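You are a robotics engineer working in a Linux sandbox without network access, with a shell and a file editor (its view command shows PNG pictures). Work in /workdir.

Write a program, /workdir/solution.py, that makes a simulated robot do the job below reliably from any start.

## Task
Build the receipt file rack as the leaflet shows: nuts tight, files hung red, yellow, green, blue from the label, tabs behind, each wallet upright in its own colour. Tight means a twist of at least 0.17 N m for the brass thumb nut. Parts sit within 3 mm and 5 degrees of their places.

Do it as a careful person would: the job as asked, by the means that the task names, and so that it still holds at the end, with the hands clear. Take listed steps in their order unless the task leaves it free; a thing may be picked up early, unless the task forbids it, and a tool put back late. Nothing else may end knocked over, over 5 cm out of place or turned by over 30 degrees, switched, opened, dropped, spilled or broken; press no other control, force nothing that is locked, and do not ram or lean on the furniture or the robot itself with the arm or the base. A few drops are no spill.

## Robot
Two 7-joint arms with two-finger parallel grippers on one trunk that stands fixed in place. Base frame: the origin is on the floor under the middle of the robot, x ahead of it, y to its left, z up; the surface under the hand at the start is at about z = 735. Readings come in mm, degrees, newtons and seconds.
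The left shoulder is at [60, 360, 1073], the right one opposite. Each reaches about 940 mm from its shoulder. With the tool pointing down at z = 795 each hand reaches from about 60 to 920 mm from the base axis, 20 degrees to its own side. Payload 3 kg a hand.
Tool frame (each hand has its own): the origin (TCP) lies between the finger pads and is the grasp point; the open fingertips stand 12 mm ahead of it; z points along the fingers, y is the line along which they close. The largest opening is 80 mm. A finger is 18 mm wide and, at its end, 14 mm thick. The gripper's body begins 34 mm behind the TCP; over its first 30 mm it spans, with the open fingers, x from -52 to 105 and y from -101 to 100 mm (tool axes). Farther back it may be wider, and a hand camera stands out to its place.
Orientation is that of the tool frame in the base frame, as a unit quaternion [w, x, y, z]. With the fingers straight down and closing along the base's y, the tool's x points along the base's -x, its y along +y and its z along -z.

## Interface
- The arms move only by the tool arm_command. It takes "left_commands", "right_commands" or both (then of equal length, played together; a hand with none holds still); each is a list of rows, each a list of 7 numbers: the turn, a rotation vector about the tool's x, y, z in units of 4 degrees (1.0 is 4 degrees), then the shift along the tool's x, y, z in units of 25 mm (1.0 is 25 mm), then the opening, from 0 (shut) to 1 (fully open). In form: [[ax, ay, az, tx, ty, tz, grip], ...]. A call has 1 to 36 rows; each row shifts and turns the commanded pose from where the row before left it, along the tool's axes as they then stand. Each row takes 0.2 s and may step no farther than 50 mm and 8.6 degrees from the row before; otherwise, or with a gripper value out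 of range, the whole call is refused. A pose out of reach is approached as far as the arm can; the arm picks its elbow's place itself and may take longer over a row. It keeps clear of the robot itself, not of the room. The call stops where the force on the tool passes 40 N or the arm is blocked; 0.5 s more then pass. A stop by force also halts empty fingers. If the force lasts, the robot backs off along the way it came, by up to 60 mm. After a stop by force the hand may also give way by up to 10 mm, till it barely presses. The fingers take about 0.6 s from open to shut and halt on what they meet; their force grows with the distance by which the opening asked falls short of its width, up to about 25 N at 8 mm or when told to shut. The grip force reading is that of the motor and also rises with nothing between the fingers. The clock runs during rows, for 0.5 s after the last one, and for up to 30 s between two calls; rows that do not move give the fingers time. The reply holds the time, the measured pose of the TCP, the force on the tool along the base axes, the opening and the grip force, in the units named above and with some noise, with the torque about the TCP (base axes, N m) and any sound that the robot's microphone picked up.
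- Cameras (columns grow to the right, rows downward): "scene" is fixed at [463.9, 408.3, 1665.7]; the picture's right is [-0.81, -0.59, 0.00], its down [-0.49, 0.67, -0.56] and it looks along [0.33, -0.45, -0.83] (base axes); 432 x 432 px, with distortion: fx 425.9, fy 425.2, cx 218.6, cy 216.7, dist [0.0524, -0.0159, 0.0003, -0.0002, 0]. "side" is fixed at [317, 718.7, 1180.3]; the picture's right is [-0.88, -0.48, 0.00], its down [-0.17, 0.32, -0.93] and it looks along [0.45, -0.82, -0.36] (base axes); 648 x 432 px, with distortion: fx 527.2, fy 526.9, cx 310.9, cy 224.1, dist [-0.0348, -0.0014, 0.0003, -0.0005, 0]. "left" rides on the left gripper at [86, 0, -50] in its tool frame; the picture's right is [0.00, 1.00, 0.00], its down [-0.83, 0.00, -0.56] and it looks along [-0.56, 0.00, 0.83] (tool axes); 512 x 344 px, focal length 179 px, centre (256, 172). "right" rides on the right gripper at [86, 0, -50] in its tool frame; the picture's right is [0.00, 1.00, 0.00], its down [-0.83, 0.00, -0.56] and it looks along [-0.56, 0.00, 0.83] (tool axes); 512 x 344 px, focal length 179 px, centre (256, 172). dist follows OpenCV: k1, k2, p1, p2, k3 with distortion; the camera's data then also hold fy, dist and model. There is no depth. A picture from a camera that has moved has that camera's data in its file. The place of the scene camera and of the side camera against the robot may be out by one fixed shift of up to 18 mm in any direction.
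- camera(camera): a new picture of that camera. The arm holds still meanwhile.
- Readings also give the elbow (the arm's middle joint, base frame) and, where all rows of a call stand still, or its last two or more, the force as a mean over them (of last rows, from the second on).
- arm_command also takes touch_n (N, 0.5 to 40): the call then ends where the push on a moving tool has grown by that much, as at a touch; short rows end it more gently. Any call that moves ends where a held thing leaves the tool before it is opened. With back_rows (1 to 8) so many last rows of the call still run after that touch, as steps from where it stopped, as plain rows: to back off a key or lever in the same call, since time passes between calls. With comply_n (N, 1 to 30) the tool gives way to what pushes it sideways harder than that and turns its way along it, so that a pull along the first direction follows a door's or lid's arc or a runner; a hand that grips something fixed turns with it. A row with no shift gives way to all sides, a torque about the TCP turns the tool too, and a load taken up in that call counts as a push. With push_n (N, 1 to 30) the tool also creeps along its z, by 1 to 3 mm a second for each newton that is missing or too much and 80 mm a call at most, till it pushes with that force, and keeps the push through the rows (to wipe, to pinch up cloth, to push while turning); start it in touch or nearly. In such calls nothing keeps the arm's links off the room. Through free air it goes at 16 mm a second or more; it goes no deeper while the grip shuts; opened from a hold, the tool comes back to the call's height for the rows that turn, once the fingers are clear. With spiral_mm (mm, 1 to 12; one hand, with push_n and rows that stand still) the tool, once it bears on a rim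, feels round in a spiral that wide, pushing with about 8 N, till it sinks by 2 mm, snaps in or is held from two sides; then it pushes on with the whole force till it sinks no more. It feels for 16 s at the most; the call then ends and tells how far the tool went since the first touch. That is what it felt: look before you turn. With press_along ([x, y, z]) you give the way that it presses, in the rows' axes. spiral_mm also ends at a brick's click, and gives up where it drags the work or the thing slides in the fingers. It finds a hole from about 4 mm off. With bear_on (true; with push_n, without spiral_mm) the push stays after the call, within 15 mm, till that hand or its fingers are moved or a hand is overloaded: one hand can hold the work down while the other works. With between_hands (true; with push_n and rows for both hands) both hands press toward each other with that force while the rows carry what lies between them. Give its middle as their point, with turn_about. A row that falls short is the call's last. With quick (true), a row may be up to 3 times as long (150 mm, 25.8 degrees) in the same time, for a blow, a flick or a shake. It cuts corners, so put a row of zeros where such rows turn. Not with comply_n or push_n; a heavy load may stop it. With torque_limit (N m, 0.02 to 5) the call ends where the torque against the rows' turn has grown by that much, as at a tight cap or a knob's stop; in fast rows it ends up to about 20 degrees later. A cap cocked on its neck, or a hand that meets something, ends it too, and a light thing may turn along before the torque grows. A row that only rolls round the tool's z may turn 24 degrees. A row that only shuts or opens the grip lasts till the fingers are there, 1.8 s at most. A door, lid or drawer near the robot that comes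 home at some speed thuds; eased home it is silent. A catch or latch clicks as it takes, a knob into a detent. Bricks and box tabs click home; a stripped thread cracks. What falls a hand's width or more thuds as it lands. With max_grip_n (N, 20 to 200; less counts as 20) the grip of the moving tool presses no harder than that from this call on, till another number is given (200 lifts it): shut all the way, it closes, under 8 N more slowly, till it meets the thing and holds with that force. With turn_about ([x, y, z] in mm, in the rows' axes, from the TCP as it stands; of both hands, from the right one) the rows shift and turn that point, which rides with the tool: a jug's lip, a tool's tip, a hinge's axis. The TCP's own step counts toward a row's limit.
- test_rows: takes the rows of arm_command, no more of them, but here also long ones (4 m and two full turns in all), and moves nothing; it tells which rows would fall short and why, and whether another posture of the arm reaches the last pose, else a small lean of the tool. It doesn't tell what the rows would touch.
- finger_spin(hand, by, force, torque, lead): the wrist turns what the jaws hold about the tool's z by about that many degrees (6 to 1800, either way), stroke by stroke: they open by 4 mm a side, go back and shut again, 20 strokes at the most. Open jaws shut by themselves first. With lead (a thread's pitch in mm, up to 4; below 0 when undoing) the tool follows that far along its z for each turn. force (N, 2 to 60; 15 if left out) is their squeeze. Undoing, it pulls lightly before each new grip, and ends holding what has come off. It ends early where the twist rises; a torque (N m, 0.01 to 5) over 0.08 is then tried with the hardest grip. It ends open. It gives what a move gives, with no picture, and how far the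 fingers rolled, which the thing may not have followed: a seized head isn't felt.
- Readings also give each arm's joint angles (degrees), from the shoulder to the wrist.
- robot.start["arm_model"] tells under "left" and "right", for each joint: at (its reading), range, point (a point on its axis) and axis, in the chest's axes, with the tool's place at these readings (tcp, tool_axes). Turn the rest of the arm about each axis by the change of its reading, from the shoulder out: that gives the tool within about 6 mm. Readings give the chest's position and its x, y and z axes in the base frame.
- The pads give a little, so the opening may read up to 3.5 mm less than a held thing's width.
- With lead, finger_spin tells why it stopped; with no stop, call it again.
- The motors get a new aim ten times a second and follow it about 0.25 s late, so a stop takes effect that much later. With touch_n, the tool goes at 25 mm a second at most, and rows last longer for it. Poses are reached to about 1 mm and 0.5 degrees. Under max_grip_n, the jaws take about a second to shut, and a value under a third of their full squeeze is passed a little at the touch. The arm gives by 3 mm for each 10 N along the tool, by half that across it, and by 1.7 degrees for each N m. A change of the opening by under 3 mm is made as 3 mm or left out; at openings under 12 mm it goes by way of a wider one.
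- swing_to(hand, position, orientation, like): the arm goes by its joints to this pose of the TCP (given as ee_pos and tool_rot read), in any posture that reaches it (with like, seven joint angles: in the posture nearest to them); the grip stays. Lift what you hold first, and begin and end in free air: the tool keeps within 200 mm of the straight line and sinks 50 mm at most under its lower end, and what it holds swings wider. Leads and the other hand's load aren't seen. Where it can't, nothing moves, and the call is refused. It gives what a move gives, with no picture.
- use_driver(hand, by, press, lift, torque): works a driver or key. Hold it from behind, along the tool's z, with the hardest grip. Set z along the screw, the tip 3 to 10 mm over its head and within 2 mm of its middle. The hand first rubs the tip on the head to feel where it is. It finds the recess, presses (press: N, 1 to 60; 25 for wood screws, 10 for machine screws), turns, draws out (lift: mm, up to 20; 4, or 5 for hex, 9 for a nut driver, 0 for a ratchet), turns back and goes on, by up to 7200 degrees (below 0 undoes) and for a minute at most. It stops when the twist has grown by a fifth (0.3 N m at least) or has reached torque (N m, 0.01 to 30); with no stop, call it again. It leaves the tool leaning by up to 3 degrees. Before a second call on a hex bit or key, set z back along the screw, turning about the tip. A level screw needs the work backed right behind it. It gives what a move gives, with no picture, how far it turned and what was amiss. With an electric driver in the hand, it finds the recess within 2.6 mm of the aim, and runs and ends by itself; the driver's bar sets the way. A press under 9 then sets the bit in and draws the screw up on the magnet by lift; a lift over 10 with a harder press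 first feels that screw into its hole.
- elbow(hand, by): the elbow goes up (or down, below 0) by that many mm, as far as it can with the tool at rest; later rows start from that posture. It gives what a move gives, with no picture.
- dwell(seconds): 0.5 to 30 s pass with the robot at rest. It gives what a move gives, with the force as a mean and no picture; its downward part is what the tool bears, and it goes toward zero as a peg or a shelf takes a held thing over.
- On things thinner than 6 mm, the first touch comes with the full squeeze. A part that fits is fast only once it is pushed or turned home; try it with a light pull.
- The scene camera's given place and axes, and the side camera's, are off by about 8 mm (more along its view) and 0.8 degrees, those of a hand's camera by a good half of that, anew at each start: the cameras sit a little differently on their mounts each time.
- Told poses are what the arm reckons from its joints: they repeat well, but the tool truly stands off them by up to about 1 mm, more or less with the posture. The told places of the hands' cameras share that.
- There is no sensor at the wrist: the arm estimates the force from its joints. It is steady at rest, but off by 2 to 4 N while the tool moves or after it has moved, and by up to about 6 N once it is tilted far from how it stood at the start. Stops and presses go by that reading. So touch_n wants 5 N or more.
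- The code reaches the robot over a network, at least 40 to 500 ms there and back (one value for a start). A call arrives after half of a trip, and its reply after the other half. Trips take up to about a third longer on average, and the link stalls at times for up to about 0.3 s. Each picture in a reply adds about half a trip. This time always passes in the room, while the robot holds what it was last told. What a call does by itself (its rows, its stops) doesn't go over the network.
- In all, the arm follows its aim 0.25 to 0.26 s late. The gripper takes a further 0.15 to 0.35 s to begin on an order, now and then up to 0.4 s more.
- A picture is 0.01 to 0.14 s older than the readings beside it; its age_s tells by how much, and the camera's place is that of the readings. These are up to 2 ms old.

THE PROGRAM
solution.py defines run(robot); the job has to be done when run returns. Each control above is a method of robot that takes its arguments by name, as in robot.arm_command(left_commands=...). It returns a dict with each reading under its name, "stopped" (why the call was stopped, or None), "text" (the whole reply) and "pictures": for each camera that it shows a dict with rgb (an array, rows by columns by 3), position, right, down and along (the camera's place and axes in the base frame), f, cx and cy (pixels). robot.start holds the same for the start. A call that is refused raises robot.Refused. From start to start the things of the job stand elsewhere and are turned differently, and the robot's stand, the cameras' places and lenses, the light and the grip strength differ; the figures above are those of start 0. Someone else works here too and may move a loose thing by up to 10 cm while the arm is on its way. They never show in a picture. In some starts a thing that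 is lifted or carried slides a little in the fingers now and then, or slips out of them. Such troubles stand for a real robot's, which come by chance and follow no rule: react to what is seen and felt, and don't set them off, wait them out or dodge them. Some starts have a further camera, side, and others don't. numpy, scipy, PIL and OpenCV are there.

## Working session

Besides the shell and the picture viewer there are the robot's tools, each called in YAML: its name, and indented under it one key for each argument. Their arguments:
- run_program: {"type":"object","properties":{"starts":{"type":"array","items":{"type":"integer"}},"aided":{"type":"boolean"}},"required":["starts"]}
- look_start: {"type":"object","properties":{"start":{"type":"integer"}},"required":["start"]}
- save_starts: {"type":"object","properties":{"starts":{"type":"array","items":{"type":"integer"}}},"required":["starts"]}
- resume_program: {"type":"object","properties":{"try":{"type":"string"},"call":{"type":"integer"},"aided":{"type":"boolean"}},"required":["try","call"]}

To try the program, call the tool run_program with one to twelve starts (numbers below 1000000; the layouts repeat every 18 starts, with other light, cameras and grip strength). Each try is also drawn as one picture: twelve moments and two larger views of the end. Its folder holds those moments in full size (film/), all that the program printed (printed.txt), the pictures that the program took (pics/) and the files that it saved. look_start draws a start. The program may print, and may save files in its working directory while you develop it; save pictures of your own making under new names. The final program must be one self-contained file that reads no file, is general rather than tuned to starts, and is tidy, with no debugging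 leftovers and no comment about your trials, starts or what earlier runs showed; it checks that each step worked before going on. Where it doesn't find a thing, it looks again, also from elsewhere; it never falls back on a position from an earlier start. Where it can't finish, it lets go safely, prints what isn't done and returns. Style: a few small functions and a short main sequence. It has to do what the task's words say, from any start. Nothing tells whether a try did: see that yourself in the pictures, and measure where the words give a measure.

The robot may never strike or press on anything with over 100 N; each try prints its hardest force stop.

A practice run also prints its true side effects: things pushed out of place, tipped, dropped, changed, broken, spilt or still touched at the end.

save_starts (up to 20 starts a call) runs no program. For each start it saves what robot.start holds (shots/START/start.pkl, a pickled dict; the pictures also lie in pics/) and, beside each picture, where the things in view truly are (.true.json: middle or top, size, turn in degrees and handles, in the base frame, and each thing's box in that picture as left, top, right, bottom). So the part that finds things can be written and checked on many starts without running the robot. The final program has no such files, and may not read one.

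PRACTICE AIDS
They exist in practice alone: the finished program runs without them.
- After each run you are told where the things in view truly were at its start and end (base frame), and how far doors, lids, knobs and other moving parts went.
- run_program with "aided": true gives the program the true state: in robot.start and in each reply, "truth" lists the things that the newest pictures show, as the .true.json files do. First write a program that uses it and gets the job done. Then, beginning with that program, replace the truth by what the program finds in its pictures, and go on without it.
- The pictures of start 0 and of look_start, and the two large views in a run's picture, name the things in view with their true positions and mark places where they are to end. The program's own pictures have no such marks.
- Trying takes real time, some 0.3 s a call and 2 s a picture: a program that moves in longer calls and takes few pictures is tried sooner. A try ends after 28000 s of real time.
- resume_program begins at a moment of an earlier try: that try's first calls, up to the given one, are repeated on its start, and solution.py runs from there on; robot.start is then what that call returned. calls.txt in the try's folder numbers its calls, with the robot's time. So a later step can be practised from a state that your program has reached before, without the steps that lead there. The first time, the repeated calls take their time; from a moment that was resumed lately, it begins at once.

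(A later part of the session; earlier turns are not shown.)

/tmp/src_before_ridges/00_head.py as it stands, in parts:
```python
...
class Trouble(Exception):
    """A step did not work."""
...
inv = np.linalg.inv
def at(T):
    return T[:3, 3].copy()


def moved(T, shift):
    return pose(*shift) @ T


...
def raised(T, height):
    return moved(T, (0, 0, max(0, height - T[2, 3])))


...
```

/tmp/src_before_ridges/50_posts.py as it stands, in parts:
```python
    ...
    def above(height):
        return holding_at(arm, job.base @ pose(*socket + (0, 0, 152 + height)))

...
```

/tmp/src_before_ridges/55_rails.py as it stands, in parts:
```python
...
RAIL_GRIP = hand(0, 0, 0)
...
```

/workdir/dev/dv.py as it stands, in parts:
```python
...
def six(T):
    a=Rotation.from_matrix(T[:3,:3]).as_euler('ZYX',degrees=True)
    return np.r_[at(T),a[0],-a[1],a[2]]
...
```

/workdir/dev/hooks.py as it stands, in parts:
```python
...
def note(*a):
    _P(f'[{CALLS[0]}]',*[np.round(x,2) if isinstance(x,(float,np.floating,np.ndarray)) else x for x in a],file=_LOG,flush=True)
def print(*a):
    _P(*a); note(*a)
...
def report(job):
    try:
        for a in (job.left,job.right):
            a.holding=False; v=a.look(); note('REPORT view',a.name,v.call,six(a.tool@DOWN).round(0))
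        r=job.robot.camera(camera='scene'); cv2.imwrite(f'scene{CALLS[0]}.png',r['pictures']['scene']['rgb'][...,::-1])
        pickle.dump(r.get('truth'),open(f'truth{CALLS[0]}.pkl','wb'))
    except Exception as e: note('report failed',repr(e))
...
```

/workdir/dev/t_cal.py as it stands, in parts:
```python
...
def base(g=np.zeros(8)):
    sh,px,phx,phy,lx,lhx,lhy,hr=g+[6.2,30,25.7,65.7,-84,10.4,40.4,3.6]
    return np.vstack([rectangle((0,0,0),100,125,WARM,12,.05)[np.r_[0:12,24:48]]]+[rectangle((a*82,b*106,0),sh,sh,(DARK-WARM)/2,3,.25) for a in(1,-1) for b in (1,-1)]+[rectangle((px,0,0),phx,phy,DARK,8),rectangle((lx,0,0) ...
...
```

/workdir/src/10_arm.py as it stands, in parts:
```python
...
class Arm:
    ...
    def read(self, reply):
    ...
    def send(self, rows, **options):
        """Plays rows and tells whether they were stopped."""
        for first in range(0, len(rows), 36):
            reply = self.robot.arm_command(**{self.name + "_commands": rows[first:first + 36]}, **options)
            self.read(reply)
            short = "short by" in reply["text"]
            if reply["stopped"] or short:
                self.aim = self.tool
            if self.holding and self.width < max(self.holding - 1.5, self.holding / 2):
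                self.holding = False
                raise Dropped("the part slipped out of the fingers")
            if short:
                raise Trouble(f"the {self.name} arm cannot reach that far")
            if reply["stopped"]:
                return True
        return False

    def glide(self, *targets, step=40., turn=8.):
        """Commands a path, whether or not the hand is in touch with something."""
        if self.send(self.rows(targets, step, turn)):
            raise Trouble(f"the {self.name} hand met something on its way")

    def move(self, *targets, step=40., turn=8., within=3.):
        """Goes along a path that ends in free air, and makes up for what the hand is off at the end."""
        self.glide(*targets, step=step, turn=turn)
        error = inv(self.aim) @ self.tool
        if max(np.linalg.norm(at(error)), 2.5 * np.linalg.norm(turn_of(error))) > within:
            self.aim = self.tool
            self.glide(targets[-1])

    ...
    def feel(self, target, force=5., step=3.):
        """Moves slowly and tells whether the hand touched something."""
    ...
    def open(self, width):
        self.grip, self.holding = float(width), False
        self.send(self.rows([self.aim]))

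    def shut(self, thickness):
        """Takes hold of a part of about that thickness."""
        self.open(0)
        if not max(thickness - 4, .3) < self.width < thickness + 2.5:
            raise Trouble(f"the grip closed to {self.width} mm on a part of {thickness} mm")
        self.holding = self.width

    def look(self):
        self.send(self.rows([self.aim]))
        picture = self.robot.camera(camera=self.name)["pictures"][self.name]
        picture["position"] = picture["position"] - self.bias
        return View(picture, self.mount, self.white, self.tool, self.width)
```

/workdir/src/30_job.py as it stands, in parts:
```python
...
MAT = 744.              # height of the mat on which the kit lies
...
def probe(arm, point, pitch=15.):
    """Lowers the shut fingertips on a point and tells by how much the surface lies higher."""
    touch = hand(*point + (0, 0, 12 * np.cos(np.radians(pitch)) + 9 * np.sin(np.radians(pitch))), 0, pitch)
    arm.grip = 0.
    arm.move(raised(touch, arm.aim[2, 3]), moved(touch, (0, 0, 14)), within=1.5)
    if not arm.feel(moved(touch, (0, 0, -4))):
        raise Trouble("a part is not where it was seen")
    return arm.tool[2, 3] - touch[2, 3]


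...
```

```bash
cd /workdir; cat src/40_weight.py src/50_posts.py src/55_rails.py src/60_nuts.py
```

```text
# ---------------------------------------------------------------- weight

WEIGHT_GRIP = hand(-8, 0, -2, 0, 22)
HAND = np.array([(x, y, -37) for x in (-26, 26) for y in (-101, 101)] + [(-52, 0, -34), (105, 0, -45)])


def take_weight(job, arm):
    """Picks the weight up, after sliding it out from before the wallets where they hinder the hand."""
    clear = job.kit[0, 3] - 89
    T, wide = job.kit @ pose(-150, -330, 8), [(130, 6), (220, 6), FIX, (90, 9), FIX]
    arm.grip = 80.
    T = seek(arm, WEIGHT, T, wide, hand(560, T[1, 3], 1000))
    for _ in range(4):
        T = T if abs(yaw_of(T) + 15) < 90 else T @ pose(yaw=180)
        excess = apply(T @ WEIGHT_GRIP, HAND)[:, 0].max() - clear
        if excess > 3:
            arm.move(hand(*at(T) + (-20, 0, 130), 0, 15))
        else:
            arm.move(moved(T @ WEIGHT_GRIP, (0, 0, 160)), moved(T @ WEIGHT_GRIP, (0, 0, 90)))
        seen = seek(arm, WEIGHT, T, [(110, 5), (110, 5), FIX, (90, 9), FIX], arm.aim)
        if np.linalg.norm(at(seen) - at(T)) > 12 or abs(yaw_of(inv(T) @ seen)) > 8:
            arm.move(raised(arm.aim, 930))
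        elif excess > 3:
            drag(arm, at(seen), excess + 4, 18)
            seen, arm.grip = moved(seen, (-excess, 0, 0)), 80.
        else:
            return grasp(arm, WEIGHT, seen, WEIGHT_GRIP)
        T = seen
    raise Trouble("the weight cannot be got at")


def lower_weight(job, arm):
    """Dips one corner of the held weight into the pocket, nests it there, and levels the rest."""
    def corner(x, y, z, pitch, tip):
        return holding_at(arm, job.base @ pose(*POCKET + (x - 25.7, y - 65.7, z), 0, pitch)
                          @ pose(0, 0, 0, 90, tip) @ pose(65, -25, 30))

    arm.move(corner(3, 4, 20, 8, 3), corner(3, 4, 7, 8, 3), step=25)
    sight(arm)
    arm.move(corner(3, 4, 5, 8, 3), within=1.5)
    if arm.feel(corner(3, 4, -4, 8, 3)):
        return
    arm.glide(corner(3, -1, -4, 8, 3), corner(3, -.5, -4, 8, 0), corner(-.7, -.5, -4, 8, 0), step=2, turn=1)
    pitch = reachable(arm, (2, 3, 4, 5, 6, 7, 8), lambda pitch: corner(0, 0, -11, pitch, 0))
    arm.feel(corner(-.3, 0, -10.5, pitch, 0), 8, 1)
    arm.open(64)


def set_weight(job):
    arm = job.use(job.right)
    arm.move(job.base @ hand(-70, 0, 130, 0, 10))
    find_base(job, arm.look())
    arm.move(hand(560, job.base[1, 3] - 100, 1000))
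    take_weight(job, arm)
    seat = job.base @ pose(*POCKET + (0, 0, 14), 90)
    lane = job.kit @ pose(-205, -40, 70)
    arm.glide(raised(arm.aim, lane[2, 3] - 15), step=15)
    arm.glide(shifted_to(arm.aim, lane[0, 3], arm.aim[1, 3]), shifted_to(arm.aim, *at(lane)[:2]),
              shifted_to(holding_at(arm, moved(seat, (0, 0, 40))), lane[0, 3], lane[1, 3] + 60), step=25)
    for _ in range(3):
        lower_weight(job, arm)
        if arm.holding:
            continue
        arm.move(moved(arm.aim, (0, 0, 40)))
        arm.move(moved(seat @ hand(0, 0, 50, -90, 20), (-15, 0, 0)))
        high = probe(arm, at(seat) - (5, 0, 0), 20)
        note("weight high", high)  #dev
        arm.glide(moved(arm.aim, (0, 0, 40)))
        if abs(high) < 2.5:
            return job.fitted.append((WEIGHT, inv(job.base) @ seat))
        arm.grip = 80.
        lodged = moved(seat, (-3, 0, 8)) @ pose(roll=-12)
        arm.move(moved(lodged @ WEIGHT_GRIP, (0, 0, 40)))
        grasp(arm, WEIGHT, lodged, WEIGHT_GRIP)
        arm.glide(moved(arm.aim, (0, 0, 25)), step=5)
    raise Trouble("the weight does not go into its pocket")


# ---------------------------------------------------------------- posts

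POST_GRIP = hand(0, 0, -11, 0, 28)
POST_TOP = 136.         # of a fitted post's square part, above the base


def take_post(arm, T):
    """Takes the post that stands about at T with its lowest part hidden, and lifts it clear."""
    arm.grip = 40.
    arm.move(raised(arm.aim, 950), raised(moved(T @ POST_GRIP, (-35, 0, 0)), 950))
    arm.move(moved(T @ POST_GRIP, (-35, 0, 10)))
    view = arm.look()
    edges = POST.edges(T, view)[:-4]
    x, share = fit([view], lambda x, _: placed(edges, T @ pose(x[0], x[1], 0, 0, x[2], x[3])),
                   (1.5, 4, .4, .4), (6, 4, 3, 2))
    note("post", view.call, x, share)  #dev
    if share < .5:
        raise Trouble("no post stands where one was expected")
    T = T @ pose(x[0], x[1])
    arm.move(T @ POST_GRIP, within=1.2)
    arm.shut(POST.thickness)
    arm.part, arm.load = POST, inv(POST_GRIP)
    arm.glide(moved(arm.aim, (0, 0, 18)), step=5)
    arm.glide(raised(arm.aim, 930))


def plant_post(job, arm, socket):
    def above(height):
        return holding_at(arm, job.base @ pose(*socket + (0, 0, 152 + height)))

    arm.move(above(24), above(8))
    for _ in range(3):
        find_base(job, sight(arm), 2)
        arm.move(above(3), within=1)
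        if arm.feel(above(-14), 5, 2):
            arm.press(arm.aim, 10, spiral_mm=3)
        arm.press(arm.aim, 15)
        rest = arm.tool[2, 3] - above(-16)[2, 3]
        note("post rest", rest)  #dev
        if abs(rest) < 2.5:
            arm.open(34)
            arm.glide(moved(arm.aim, (-10, 0, 55)))
            return
        arm.move(above(8))
    raise Trouble("a post does not go into its socket")


def set_post(job, index, socket):
    """The far left socket is out of the right arm's reach, so its post goes by way of the near one."""
    arm = job.use(job.right)
    take_post(arm, job.kit @ pose(55 * index - 80, -182, POST_TOP - 6))
    plant_post(job, arm, NEAR_LEFT if socket is FAR_LEFT else socket)
    if socket is FAR_LEFT:
        arm = job.use(job.left)
        take_post(arm, job.base @ pose(*NEAR_LEFT + (0, 0, POST_TOP)))
        plant_post(job, arm, socket)
    job.fitted.append((POST, pose(*socket + (0, 0, POST_TOP))))


# ---------------------------------------------------------------- rails

RAIL_GRIP = hand(0, 0, 0)
RAIL_TOP = POST_TOP + 6


def take_rail(job, arm, back):
    """Takes the rail that lies so far back on the rests, after sliding it away from the base if need be."""
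    T, clear = job.kit @ pose(back - 190, 0, -8, -90 * arm.side), job.base[0, 3] - 132
    arm.grip = 30.
    arm.move(raised(arm.aim, 980), raised(T @ RAIL_GRIP, 980))
    for _ in range(3):
        T = seek(arm, RAIL, T, [(30, 3), (21, 3), FIX, (12, 3), FIX], T @ hand(0, 0, 110))
        if T[0, 3] < clear + 6:
            grasp(arm, RAIL, T, RAIL_GRIP)
            arm.glide(moved(arm.aim, (0, 0, 12)), step=6)
            return arm.glide(moved(arm.aim, (0, 0, 190)), step=30)
        arm.move(hand(*at(T) + (-50, 0, 210), -90 * arm.side), hand(*at(T) + (-40, 0, 210), 0, 25),
                 hand(*at(T) + (-40, 0, 60), 0, 25))
        drag(arm, at(T), T[0, 3] - clear, 6)
        T, arm.grip = shifted_to(T, clear, T[1, 3]), 30.
        arm.move(raised(arm.aim, 980), raised(T @ RAIL_GRIP, 980))
    raise Trouble("a rail cannot be got at")


def lay_rail(job, arm):
    seat = pose(0, 106 * arm.side, RAIL_TOP)

    def above(height):
        return holding_at(arm, job.base @ moved(seat, (0, 0, height)))

    arm.move(above(50), above(19))
    for _ in range(3):
        find_base(job, sight(arm), 2)
        arm.move(above(16), within=1)
        if arm.feel(above(1), 5, 2):
            arm.press(arm.aim, 10, spiral_mm=2)
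        arm.press(arm.aim, 10)
        rest = arm.tool[2, 3] - above(0)[2, 3]
        note("rail rest", rest)  #dev
        if abs(rest) < 2:
            arm.open(30)
            arm.glide(moved(arm.aim, (0, 0, 40)))
            return job.fitted.append((RAIL, seat))
        arm.move(above(19))
    raise Trouble("a rail does not go over its studs")


def set_rail(job, arm, back):
    take_rail(job, job.use(arm), back)
    lay_rail(job, arm)


# ---------------------------------------------------------------- nuts

NUT = Part("nut", "brass", prism(circle(0, 11, ANY, 24)[:, :2], 10.5),      # as seen from its -x
           circle(0, 11, ANY, 24), circle(-10.5 * Z, 11, ANY, 24)[[7, 8, 9, 14, 15, 16]],
           circle(-14 * Z, 6.5, ANY, 16)[5:11], *(line((-1, y, 0), (-1, y, -10), -Y * y, ANY, 4) for y in (-11, 11)),
           outlined=False, play=(.4, 8, .9))
NUT_SEAT = RAIL_TOP + 14        # top of a tight nut
THREAD = 6.2                    # length of the thread that a nut runs down, at 1 mm a turn
LEAN = 25.                      # pitch of the hand with which the far nuts are within reach


def nut_grip(yaw=0., pitch=LEAN):
    return hand(0, 0, 2.5, yaw, pitch)


def take_nut(arm, T, ranges):
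    arm.grip = 36.
    arm.move(raised(arm.aim, 960), hand(590, T[1, 3], 960))
    T = seek(arm, NUT, T, ranges, hand(590, T[1, 3], 930))
    T = seek(arm, NUT, T, [(10, 2), (10, 2), FIX, FIX, FIX], moved(T @ nut_grip(), (0, 0, 60)))
    grasp(arm, NUT, pose(*at(T)), nut_grip())


def fetch_nut(job, arm):
    """The nuts lie on the left. For the right arm, the left one puts a nut down between the rests."""
    take_nut(job.use(job.left), job.kit @ pose(-170, 290, -8), [(40, 4), (130, 4), FIX, FIX, FIX])
    if arm is job.right:
        T = job.kit @ pose(-170, 0, -8)
        job.left.glide(moved(job.left.aim, (0, 0, 25)), holding_at(job.left, moved(T, (0, 0, 25))),
                       holding_at(job.left, moved(T, (0, 0, 10))), step=25)
        job.left.feel(holding_at(job.left, moved(T, (0, 0, -3))))
        job.left.open(36)
        take_nut(job.use(arm), T, [(20, 4), (20, 4), FIX, FIX, FIX])
    arm.glide(raised(arm.aim, 960), step=30)


def wrench(job, arm, socket, height, share, pitch):
    """The hand on a nut at that height, at a share from 1 to -1 of the widest stroke that it reaches."""
    point = apply(job.base, socket + (0, 0, height))
    heading = np.degrees(np.arctan2(*(point - arm.shoulder)[1::-1]))
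    swing = reachable(arm, range(60 if pitch else 90, 19, -2), lambda swing: pose(*point) @ nut_grip(heading + swing, pitch))
    return pose(*point) @ nut_grip(heading + share * swing, pitch)


def stroke(arm, end, back):
    """Grips, turns to the end pose, lets go and turns back; all about the upright through the nut."""
    rows, turn = [], 8.5 if end[2, 2] > -.99 else 20
    for grip, target in ((0., arm.aim), (0., end), (0., end), (32., end), (32., back)):
        arm.grip = grip
        rows += arm.rows([target], turn=turn)
    arm.holding = False
    if arm.send(rows):
        raise Trouble("the hand met something while it turned a nut")


def nut_height(job, arm, socket, height):
    """Measures how high a nut stands on its stud."""
    view = arm.look()
    T, full = search(view, NUT, pose(*apply(job.base, socket + (0, 0, height)), yaw_of(arm.tool)),
                     [FIX, (2, 1), (6, 1), FIX, FIX])
    edges = NUT.edges(T, view)
    x, share = fit([view], lambda x, _: placed(edges, T @ pose(*x)), (.08, 1, 1), (3, 2, 1.5))
    note("nut", view.call, at(inv(job.base) @ T @ pose(*x)) - socket, full, share)  #dev
    if full < .6 or share < .4:
        raise Trouble("the nut is not on its stud")
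    return at(inv(job.base) @ T @ pose(*x))[2]


def twist(arm):
    """Turns the nut on in small steps, and measures the most that it holds against the fingers."""
    arm.shut(NUT.thickness)
    arm.holding, readings = False, []
    for _ in range(8):
        arm.glide(about(at(arm.aim), -5 * Z) @ arm.aim)
        readings.append(arm.torque @ arm.tool[:3, 2])
    arm.open(32)
    note("twist", vec(*readings), arm.torque @ arm.tool[:3, 2])  #dev
    return (arm.torque @ arm.tool[:3, 2] - min(readings)) / -arm.tool[2, 2]


def start_nut(job, arm, socket):
    """Sets the held nut on its stud and gives it a first turn."""
    def hold(height, share):
        return moved(wrench(job, arm, socket, NUT_SEAT + THREAD + height, share, LEAN), (0, 0, slid))

    slid = 0
    arm.move(hold(35, 0), hold(14, 0))
    find_base(job, sight(arm), 2)
    slid = at(inv(arm.load) @ inv(nut_grip()))[2]
    arm.move(hold(5, .8), within=1)
    arm.feel(hold(-4, .8), 5, 2)
    note("nut on", at(inv(job.base) @ arm.tool @ arm.load) - socket, slid)  #dev
    stroke(arm, hold(-.5, -1), hold(0, 0))


def tighten(job, arm, socket):
    """Runs a nut down its stud, till it sits on the rail and holds the twist."""
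    height, pitch = NUT_SEAT + THREAD, LEAN if socket[0] > 0 else 0

    def hold(share):
        return wrench(job, arm, socket, height, share, pitch)

    for _ in range(12):
        arm.move(wrench(job, arm, socket, height, 0, LEAN))
        height = max(NUT_SEAT, nut_height(job, arm, socket, height))
        arm.move(hold(1), within=1.5)
        if height < NUT_SEAT + .7:
            for _ in range(2):
                stroke(arm, hold(-1), hold(1))
            if twist(arm) > .24:
                return arm.move(moved(arm.aim, (0, 0, 30)), hand(*at(arm.aim) + (-60, 0, 60), 0, 15))
        for _ in range(7):
            if height > NUT_SEAT + .2:
                height -= (yaw_of(hold(1)) - yaw_of(hold(-1))) / 360
                stroke(arm, hold(-1), hold(1))
    raise Trouble("a nut does not become tight")


def set_nut(job, socket):
    arm = job.left if socket[1] > 0 else job.right
    fetch_nut(job, arm)
    start_nut(job, arm, socket)
    tighten(job, arm, socket)
```

```bash
cd /workdir; cat src/70_files.py src/80_wallets.py src/90_main.py; cat dev/hooks.py dev/dv.py dev/env.py dev/build.sh dev/log.sh dev/sum.sh dev/pics.py
```

```text
# ---------------------------------------------------------------- files

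PLACES = {"blue": 51., "green": 17., "yellow": -17., "red": -51.}       # of the files along the rails
FILES = {colour: Part(colour + " file", colour, box(184, 30, 125), line((-90, -12, -20), (-90, 12, -20), -X, BRIGHT, 12))
         for colour in PLACES}
FILE_TOP = RAIL_TOP + 7         # of a hung file's walls


def hung(x):
    return pose(x, 0, FILE_TOP, -90)


def find_in_row(arm, part, row):
    """Finds a file or a wallet among those that stand side by side about a pose."""
    arm.move(raised(arm.aim, 1000), row @ hand(-100, 0, 130, 0, 10))
    T = seek(arm, part, row, [(100, 5), (200, 4), FIX, (20, 5), FIX], arm.aim)
    return seek(arm, part, T, [(30, 3), (30, 3), FIX, (21, 3), FIX], pose(*at(T)) @ hand(-60, 0, 70, 0, 15))


def take_file(job, arm, part):
    """Pinches the file's rear wall; the foremost file, which has no room behind it, by its front wall."""
    arm.grip = 13.
    T = find_in_row(arm, part, job.kit @ pose(0, 300, 103))
    grip = hand(-15, -14 if part is FILES["red"] else 14, -3, 0, 10)
    arm.move(raised(T @ grip, arm.aim[2, 3]))
    grasp(arm, part, T, grip, 38, 2)
    arm.glide(moved(arm.aim, (0, 0, 15)), step=8)
    arm.glide(moved(arm.aim, (0, 0, 188)), step=25)


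def over(job, arm, seat, height):
    """The tool pose that holds a part above its seat; its top leans toward the robot if the reach asks for that."""
    T = job.base @ moved(seat, (0, 0, height))
    foot = apply(T, arm.part.shape[1].mean(0))
    return reachable(arm, [holding_at(arm, about(foot, -lean * Y) @ T) for lean in np.arange(0, 12, .5)])


def hang_file(job, arm, seat):
    arm.move(over(job, arm, seat, 157), step=25, turn=6)
    sight(arm)
    arm.move(over(job, arm, seat, 152), within=1.5)
    if arm.feel(over(job, arm, seat, 80), 5, 5) or arm.feel(over(job, arm, seat, 10), 5, 5):
        raise Trouble("a file does not go in between the rails")
    arm.move(arm.aim, within=1)
    arm.feel(over(job, arm, seat, -4), 5, 2)
    note("hang", six(inv(job.base) @ arm.tool @ arm.load))  #dev
    arm.open(10)
    arm.move(moved(arm.aim, (0, 0, 45)))


def see_file(job, arm, part, x):
    """The pose, on the base, of the file that hangs near x."""
    arm.move(raised(arm.aim, 975), job.base @ hand(x - 20, 0, FILE_TOP + 65, 0, 33))
    view = arm.look()
    T, full = search(view, part, job.base @ hung(x), [(4, 2), (16, 2), FIX, (4, 2), FIX])
    edges = part.edges(T, view)
    error, share = fit([view], lambda x, _: placed(edges, T @ pose(*x)), (2, 2, .05, 2, 1, .3), (3, 2, 1.5))
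    note("file", view.call, six(inv(job.base) @ T @ pose(*error)), full, share)  #dev
    if full < .6 or share < .4:
        raise Trouble(f"the {part.name} does not hang on the rails")
    return inv(job.base) @ T @ pose(*error)


def push_file(job, arm, start, end):
    """Slides a hung file back along the rails with the tips of the open fingers."""
    def touching(x):
        return job.base @ hand(x - 30, 0, FILE_TOP - 1, 0, 30)

    arm.grip = 80.
    arm.move(moved(touching(start - 10), (0, 0, 50)), touching(start - 10), within=1.5)
    arm.feel(touching(end), 8, 4)
    arm.glide(touching(end - 12))


def set_file(job, colour):
    arm, part, place = job.use(job.left), FILES[colour], PLACES[colour]
    arm.move(raised(arm.aim, 1000), job.base @ hand(-90, 0, 230, 0, 15))
    find_base(job, arm.look())
    take_file(job, arm, part)
    x = min(place, -45)
    hang_file(job, arm, hung(x))
    for _ in range(4):
        T = see_file(job, arm, part, x)
        if T[0, 3] > place - 1:
            return job.fitted.append((part, T))
        push_file(job, arm, T[0, 3], place)
        x = place
    raise Trouble(f"the {part.name} does not slide to its place")


# ---------------------------------------------------------------- wallets

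WALLETS = {colour: Part(colour + " wallet", colour, box(164, 11, 136)) for colour in PLACES}
WALLET_TOP = FILE_TOP + 15      # of a wallet that stands in its file
WALLET_GRIP = hand(-65, 0, 0, 0, 35)


def take_wallet(job, arm, part):
    arm.grip = 28.
    T = find_in_row(arm, part, job.kit @ pose(0, -320, 114))
    arm.move(raised(T @ WALLET_GRIP, arm.aim[2, 3]))
    grasp(arm, part, T, WALLET_GRIP, 25)
    arm.glide(moved(arm.aim, (0, 0, 20)), step=8)
    arm.glide(moved(arm.aim, (0, 0, 195)), step=25)


def file_wallet(job, arm, seat, clear):
    """Lowers the held wallet into its file, till the fingertips are just above a height."""
    start = over(job, arm, seat, 165)
    arm.move(moved(start, (-40, -50, 0)), start, step=25, turn=6)
    sight(arm)
    arm.move(over(job, arm, seat, 150), within=1.5)
    end = max(0, job.base[2, 3] + clear + 16.5 - over(job, arm, seat, 0)[2, 3])
    for height in np.linspace(150, end, 5)[1:]:
        if arm.feel(over(job, arm, seat, height), 5, 5):
            raise Trouble("a wallet does not go into its file")
    arm.move(arm.aim, within=.8)
    note("wallet", six(inv(job.base @ seat) @ arm.tool @ arm.load))  #dev
    arm.open(18)
    arm.move(moved(arm.aim, (0, 0, 45)))


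def set_wallet(job, colour):
    arm = job.use(job.right)
    take_wallet(job, arm, WALLETS[colour])
    place = next(T for part, T in job.fitted if part is FILES[colour])
    file_wallet(job, arm, pose(*at(place)[:2], WALLET_TOP, 90), FILE_TOP + 22 * (colour == "blue"))
    arm.look()  #dev


# ---------------------------------------------------------------- the job

def steps():
    return [("cal l", lambda job: calibrate(job, job.left)),
            ("cal r", lambda job: calibrate(job, job.right)),
            ("draw", draw_base),
            ("weight", set_weight),
            *((f"post {i + 1}", lambda job, i=i, socket=socket: set_post(job, i, socket))
              for i, socket in enumerate((FAR_LEFT, NEAR_LEFT, NEAR_RIGHT, FAR_RIGHT))),
            ("rail r", lambda job: set_rail(job, job.right, 0)),
            ("rail l", lambda job: set_rail(job, job.left, 47)),
            *((f"nut {i + 1}", lambda job, socket=socket: set_nut(job, socket))
              for i, socket in enumerate(SOCKETS)),
            *((f"{colour} file", lambda job, colour=colour: set_file(job, colour)) for colour in PLACES),
            *((f"{colour} wallet", lambda job, colour=colour: set_wallet(job, colour)) for colour in PLACES)]


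def attempt(job, name, step):
    for _ in range(3):
        try:
            return step(job)
        except Dropped as trouble:
            print(f"{name}: {trouble}")
            report(job)  #dev
    raise Trouble("too many drops")


# ---- dev hooks
import traceback, time as _time
RESUME=None; AT=None; FIRST=None; LAST=None; VERBOSE=False; STOPLEN=60
def experiment(job): pass
CALLS=[0]; _LOG=open('log.txt','w'); _P=print; _ELB=open('elbow.txt','w')
def note(*a):
    _P(f'[{CALLS[0]}]',*[np.round(x,2) if isinstance(x,(float,np.floating,np.ndarray)) else x for x in a],file=_LOG,flush=True)
def print(*a):
    _P(*a); note(*a)
class Counted:
    def __init__(s,r): s._r=r; s.start=r.start; s.Refused=r.Refused; s.last=r.start; s.truth={}
    def __getattr__(s,n):
        f=getattr(s._r,n)
        def g(**k):
            CALLS[0]+=1
            s.last=f(**k); return s.last
        return g
_send=Arm.send
def _logged(self,rows,**o):
    aim=self.aim
    try: return _send(self,rows,**o)
    finally:
        r=self.robot.last
        print_=_P; print_(CALLS[0],self.name[0],six(self.tool@DOWN).round(0),'elbow',np.round(r[self.name+'_elbow']),'j',np.round(r[self.name+'_joint angles']),file=_ELB,flush=True)
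        if VERBOSE or o or r['stopped']:
            note(' ',self.name[0],len(rows),' '.join(f'{k}={v}' for k,v in o.items() if k!='press_along'),'at',at(self.tool),'err',at(self.tool)-at(aim),turn_of(self.tool@inv(aim)).round(1),'f',self.force,'t',self.torque,'w',self.width,(r['stopped'] or '').replace('the force on the tool changed by as much as was asked','TOUCH').replace('stopped in ','')[:STOPLEN])
        extra=[l for l in r['text'].split('\n') if l.strip() and not l.startswith(('time_s','left_','right_','chest','left joints','right joints','stops so far')) and l[:40] not in (r['stopped'] or '')]
        if extra: note('   TEXT',' | '.join(extra)[:400])
Arm.send=_logged
_look=Arm.look
def _kept(self,*a,**k):
    v=_look(self,*a,**k); v.call=CALLS[0]
    d=dict(v.__dict__); d['rgb']=d['rgb'].astype(np.float16)
    pickle.dump(dict(view=d,truth=self.robot.last.get('truth')),open(f'v{CALLS[0]}.pkl','wb'))
    return v
Arm.look=_kept
def report(job):
    try:
        for a in (job.left,job.right):
            a.holding=False; v=a.look(); note('REPORT view',a.name,v.call,six(a.tool@DOWN).round(0))
        r=job.robot.camera(camera='scene'); cv2.imwrite(f'scene{CALLS[0]}.png',r['pictures']['scene']['rgb'][...,::-1])
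        pickle.dump(r.get('truth'),open(f'truth{CALLS[0]}.pkl','wb'))
    except Exception as e: note('report failed',repr(e))
def save(job,name):
    job.right.send(job.right.rows([job.right.aim]))
    st=dict(calls=CALLS[0],job={k:v for k,v in job.__dict__.items() if k not in('robot','left','right')},
            arms={h:{k:v for k,v in getattr(job,h).__dict__.items() if k!='robot'} for h in('left','right')})
    _pk(open(f'ck_{name}.pkl','wb')).dump(st); note('== checkpoint',name,'call',CALLS[0],'t',job.robot.last['time_s'])
def run(robot):
    robot=Counted(robot)
    if RESUME:
        st=_upk(open('/workdir/runs/'+RESUME+'.pkl','rb')).load(); CALLS[0]=st['calls']
        job=Job.__new__(Job); job.__dict__.update(st['job']); job.robot=robot
        for h in('left','right'):
            a=Arm.__new__(Arm); a.__dict__.update(st['arms'][h]); a.robot=robot; a.joints=robot.start[h+'_joint angles']; setattr(job,h,a)
        if AT:
            CALLS[0]=AT
            for a in (job.left,job.right): a.read(robot.start); a.aim=a.tool; a.grip=a.width; a.holding=False
    else: job=Job(robot)
    try:
        S=steps(); names=[n for n,_ in S]
        if FIRST!='-':
            for i in range(names.index(FIRST) if FIRST else 0,names.index(LAST)+1 if LAST else len(S)):
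                attempt(job,*S[i]); save(job,str(i))
        experiment(job)
    except Exception as e:
        note(' <- '.join(f'{f.name}:{f.lineno}' for f in traceback.extract_tb(e.__traceback__)[::-1][:6])); print('FAILED',repr(e)); report(job)
    save(job,'end')
# dev helpers (appended after the src files)
import pickle, os, sys, glob
np.set_printoptions(precision=2,suppress=True,linewidth=200)
def load_view(f,mount=np.zeros(6)):
    d=pickle.load(open(f,'rb'))
    if 'view' in d:
        v=View.__new__(View); v.__dict__.update(d['view']); v.rgb=v.rgb.astype(np.float32); v.blocks=[]; return v
    T=np.eye(4); T[:3,:3]=d['R']; T[:3,3]=d['p']
    return View(d['pic'],mount,np.ones(3),T,80.)
def draw(v,E=None,s=3,box=None,gain=1.3,E2=None):
    im=cv2.resize(np.clip(v.rgb[...,::-1]*gain,0,255).astype(np.uint8),None,fx=s,fy=s,interpolation=cv2.INTER_CUBIC)
    for F,col in ((E,(0,255,255)),(E2,(255,0,255))):
        if F is None: continue
        u=v.project(F[:,:3]); ok=v.shows(F[:,:3])
        for p,o in zip(u,ok):
            if np.abs(p).max()<2000: cv2.circle(im,tuple(int(round(c*16)) for c in (p+.5)*s-.5),16,col if o else (0,0,255),-1,cv2.LINE_AA,4)
    if box is not None:
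        u=v.project(E[:,:3])
        lo=(np.clip(u.min(0)-box,0,None).astype(int)*s).astype(int); hi=((u.max(0)+box).astype(int)*s).astype(int)
        im=im[lo[1]:hi[1],lo[0]:hi[0]]
    return np.ascontiguousarray(im[::-1,::-1])
def sheet(ims,out='/workdir/v/a.png',cols=2,scale=1):
    ims=[cv2.resize(i,None,fx=scale,fy=scale,interpolation=cv2.INTER_AREA if scale<1 else cv2.INTER_CUBIC) for i in ims if i.size]
    h=max(i.shape[0] for i in ims); w=max(i.shape[1] for i in ims)
    W=np.zeros((h*((len(ims)+cols-1)//cols),w*min(cols,len(ims)),3),np.uint8)
    for i,im in enumerate(ims): W[h*(i//cols):h*(i//cols)+im.shape[0],w*(i%cols):w*(i%cols)+im.shape[1]]=im
    cv2.imwrite(out,W)
def six(T):
    a=Rotation.from_matrix(T[:3,:3]).as_euler('ZYX',degrees=True)
    return np.r_[at(T),a[0],-a[1],a[2]]
def note(*a): print(*[np.round(x,2) if isinstance(x,(float,np.floating,np.ndarray)) else x for x in a])
def V(run,n): return load_view(sorted(glob.glob(f'/workdir/runs/{run}*'))[-1]+f'/v{n}.pkl')
class _pk(pickle.Pickler):
    def persistent_id(s,o): return o.name if isinstance(o,Part) else None
class _upk(pickle.Unpickler):
    def persistent_load(s,n):
        L=[p for g in list(globals().values()) for p in (g.values() if isinstance(g,dict) else g if isinstance(g,list) else [g]) if isinstance(p,Part)]
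        return [p for p in L if p.name==n][0]
def CK(run,n): return _upk(open(sorted(glob.glob(f'/workdir/runs/{run}*'))[-1]+f'/ck_{n}.pkl','rb')).load()
import glob as _g
for _f in sorted(_g.glob('/workdir/src/*.py'))+['/workdir/dev/dv.py']:
    exec(compile(open(_f).read(),_f,'exec'))
#!/bin/bash
cd /workdir
if [ "$1" = final ]; then cat src/*.py | grep -v '#dev$' | python3 -c "import sys; print(sys.stdin.read().rstrip())" > solution.py
else cat src/*.py dev/dv.py dev/hooks.py dev/cfg.py > solution.py; fi
python3 -m py_compile solution.py && wc -l solution.py
#!/bin/bash
cd /workdir; d=$(ls -d runs/* | tail -1); echo $d $(date +%H:%M); cut -c1-${2:-220} $d/log.txt | tail -${1:-60}
#!/bin/bash
# summary of all runs of a batch: dev/sum.sh 036
cd /workdir
for d in runs/$1*; do echo "### $d  $(grep -c checkpoint $d/log.txt) ck; $(grep checkpoint $d/log.txt | tail -1 | sed 's/.*call/call/')"; grep -v "locate\|^\[[0-9]*\] base \|checkpoint\|sight\|REPORT\|touch_n=.*w [0-9.]* $\|TOUCH\|push_n\|\] nut \|twist\|post \|\] file \|hang\|\] wallet\|rail rest\|calibrate\|weight high\|TEXT" $d/log.txt | cut -c1-${2:-200} | tail -${3:-8}; grep "^\[[0-9]*\] [a-z]* [0-9lr]: " $d/log.txt; done
import sys
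exec(open('/workdir/dev/env.py').read())
run=sorted(glob.glob('/workdir/runs/'+sys.argv[1]+'*'))[-1]
ims=[]
for n in sys.argv[2:]:
    im=draw(load_view(f'{run}/v{n}.pkl'),s=1,gain=1.4); cv2.putText(im,n,(4,16),0,.5,(0,255,255)); ims.append(im)
sheet(ims,cols=2 if len(ims) in(2,4) else 3,scale=1 if len(ims)>4 else 1.3 if len(ims)>1 else 2)
```

View /workdir/start0/pics/000_scene.png

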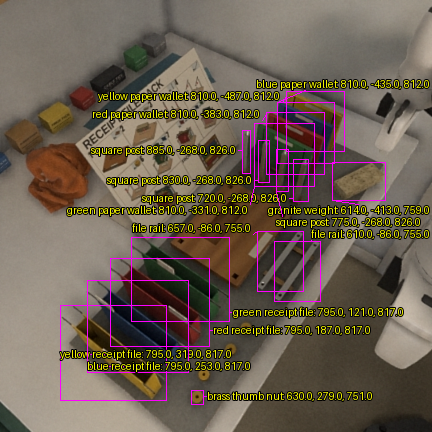

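```bash
cd /workdir; ls; ls runs | tail -12; ls runs/036_start1 | grep -v "^v[0-9]\|^ck_"; cat runs/036_start1/printed.txt | tail -20; dev/sum.sh 036 220 10; nproc; free -g
```

```text
__pycache__
dev
pics
runs
shots
solution.py
src
start0
tools_truth.py
v
030_start3
031_start3
032_start3
033_start3
034_start3
035_start3
036_start0
036_start1
036_start2
036_start4
036_start5
036_start8
calls.txt
elbow.txt
film
film.png
log.txt
pics
printed.txt
scene248.png
scene797.png
solution.py
truth248.pkl
truth797.pkl
nut 1: the part slipped out of the fingers
yellow wallet: the part slipped out of the fingers
### runs/036_start0  10 ck; call 244 t 374.3
[238] grasp:535 <- take_rail:791 <- set_rail:826 <- <lambda>:1095 <- attempt:1105 <- run:1214
[238] FAILED Trouble('the fingers came down on the rail')
### runs/036_start1  23 ck; call 852 t 1857.1
[243]   l 7  at [646.9  208.2  855.35] err [  -0.56    0.94 -104.64] [ 0.1 -0.1 -0.1] f [ 1.2 -0.9 -1. ] t [0.15 0.15 0.29] w 0.0 row 4 (left hand): the held thing left the tool; the command
[792]   r 8  at [ 745.55 -385.99  905.76] err [  -0.74    0.32 -189.26] [ 0.1  0.2 -0.1] f [-1.3 -1.7  1. ] t [0.16 0.   0.02] w 0.0 row 1 (right hand): the held thing left the tool; the comman
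[792] yellow wallet: the part slipped out of the fingers
[243] nut 1: the part slipped out of the fingers
### runs/036_start2  6 ck; call 159 t 217.5
[153] shut:195 <- take_post:738 <- set_post:768 <- <lambda>:1092 <- attempt:1105 <- run:1214
[153] FAILED Trouble('the grip closed to 0.0 mm on a part of 12.0 mm')
[142] post 2: the part slipped out of the fingers
### runs/036_start4  10 ck; call 233 t 309.1
[227] grasp:535 <- take_rail:791 <- set_rail:826 <- <lambda>:1095 <- attempt:1105 <- run:1214
[227] FAILED Trouble('the fingers came down on the rail')
### runs/036_start5  4 ck; call 87 t 130.7
[81] probe:571 <- set_weight:705 <- attempt:1105 <- run:1214
[81] FAILED Trouble('a part is not where it was seen')
### runs/036_start8  10 ck; call 225 t 303.9
[80]   r 6 touch_n=5.0 at [798.34  63.8  794.41] err [0.18 0.06 4.09] [ 0.1  0.2 -0. ] f [ 0.  -0.6 -1. ] t [ 0.12  0.15 -0.06] w 10.0 row 6 (right hand): the force on the tool passed its limit a
[219] grasp:535 <- take_rail:791 <- set_rail:826 <- <lambda>:1095 <- attempt:1105 <- run:1214
[219] FAILED Trouble('the fingers came down on the rail')
2
               total        used        free      shared  buff/cache   available
Mem:               3           0           3           0           0           3
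Swap:              0           0           0
```

```bash
cd /workdir; python3 - <<'E'
import re
def sub(f,a,b):
    s=open(f).read(); assert s.count(a)==1,(f,a,s.count(a)); open(f,'w').write(s.replace(a,b))
sub('src/55_rails.py','job.base[0, 3] - 132','job.base[0, 3] - 144')
sub('src/55_rails.py','''    arm.grip = 30.
    arm.move(raised(arm.aim, 980), raised(T @ RAIL_GRIP, 980))
    for''','''    arm.grip = 26.
    arm.move(raised(arm.aim, 980), raised(T @ RAIL_GRIP, 980))
    for''')
sub('src/55_rails.py','T[1, 3]), 30.','T[1, 3]), 26.')
sub('src/30_job.py','if not arm.feel(moved(touch, (0, 0, -4))):','if not arm.feel(moved(touch, (0, 0, -9)), 5, 2):')
sub('src/50_posts.py','if share < .5:','if share < .62:')
sub('src/50_posts.py','''    arm.glide(raised(arm.aim, 930))
''','''    arm.glide(raised(arm.aim, MAT + 169))
''')
sub('src/50_posts.py','''    arm.move(above(24), above(8))
''','''    edge = np.clip(at(inv(job.base) @ arm.aim), NEAR_RIGHT, FAR_LEFT)
    arm.move(moved(above(6), edge - socket), above(6), step=20)
''')
sub('src/40_weight.py','lane[2, 3] - 15)','lane[2, 3] - 33)')
sub('src/40_weight.py','moved(seat, (0, 0, 40))), lane','moved(seat, (0, 0, 36))), lane')
sub('src/10_arm.py','''                self.holding = False
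                raise Dropped''','''                self.holding, self.lost = False, self.tool @ self.load
                note("LOST", self.part.name, six(self.lost), self.width, "after", self.robot.last["time_s"] - self.since, six(self.lost)[:3] - self.whence)  #dev
                raise Dropped''')
sub('src/10_arm.py','''        self.holding = self.width
''','''        self.holding = self.width
        self.since, self.whence = self.robot.last["time_s"], at(self.tool)  #dev
''')
sub('src/90_main.py','''        except Dropped as trouble:
            print(f"{name}: {trouble}")
            report(job)  #dev
    raise Trouble("too many drops")''','''        except Trouble as trouble:
            print(f"{name}: {trouble}")
            report(job)  #dev
            for arm in (job.left, job.right):
                if arm.holding:
                    raise
                arm.aim = arm.tool
                arm.open(min(80, arm.width + 10))
                arm.move(raised(arm.aim, 1000))
    if "file" not in name and "wallet" not in name:  #dev
        raise Trouble("too many tries")''')
sub('src/90_main.py','range(3)','range(2)')
sub('dev/hooks.py','''def report(job):
    try:
''','''def report(job):
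    note('  where',' <- '.join(f'{f.name}:{f.lineno}' for f in traceback.extract_tb(sys.exc_info()[2])[::-1][:7]))
    try:
''')
sub('dev/hooks.py','''            a.holding=False; v=a.look(); note''','''            v=a.look(); note''')
E
cat > dev/sum.sh <<'E'
#!/bin/bash
# summary of all runs of a batch: dev/sum.sh 036
cd /workdir
for d in runs/$1*; do echo "### $d  $(grep -c checkpoint $d/log.txt) ck; $(grep checkpoint $d/log.txt | tail -1 | sed 's/.*call/call/')"; grep "LOST\|FAILED\|^\[[0-9]*\] [a-z]* \?[a-z0-9]*: \|passed its limit\|blocked" $d/log.txt | cut -c1-${2:-170} | tail -${3:-12}; done
E
cat dev/cfg.py; dev/build.sh dev
```

```text
1230 solution.py
```

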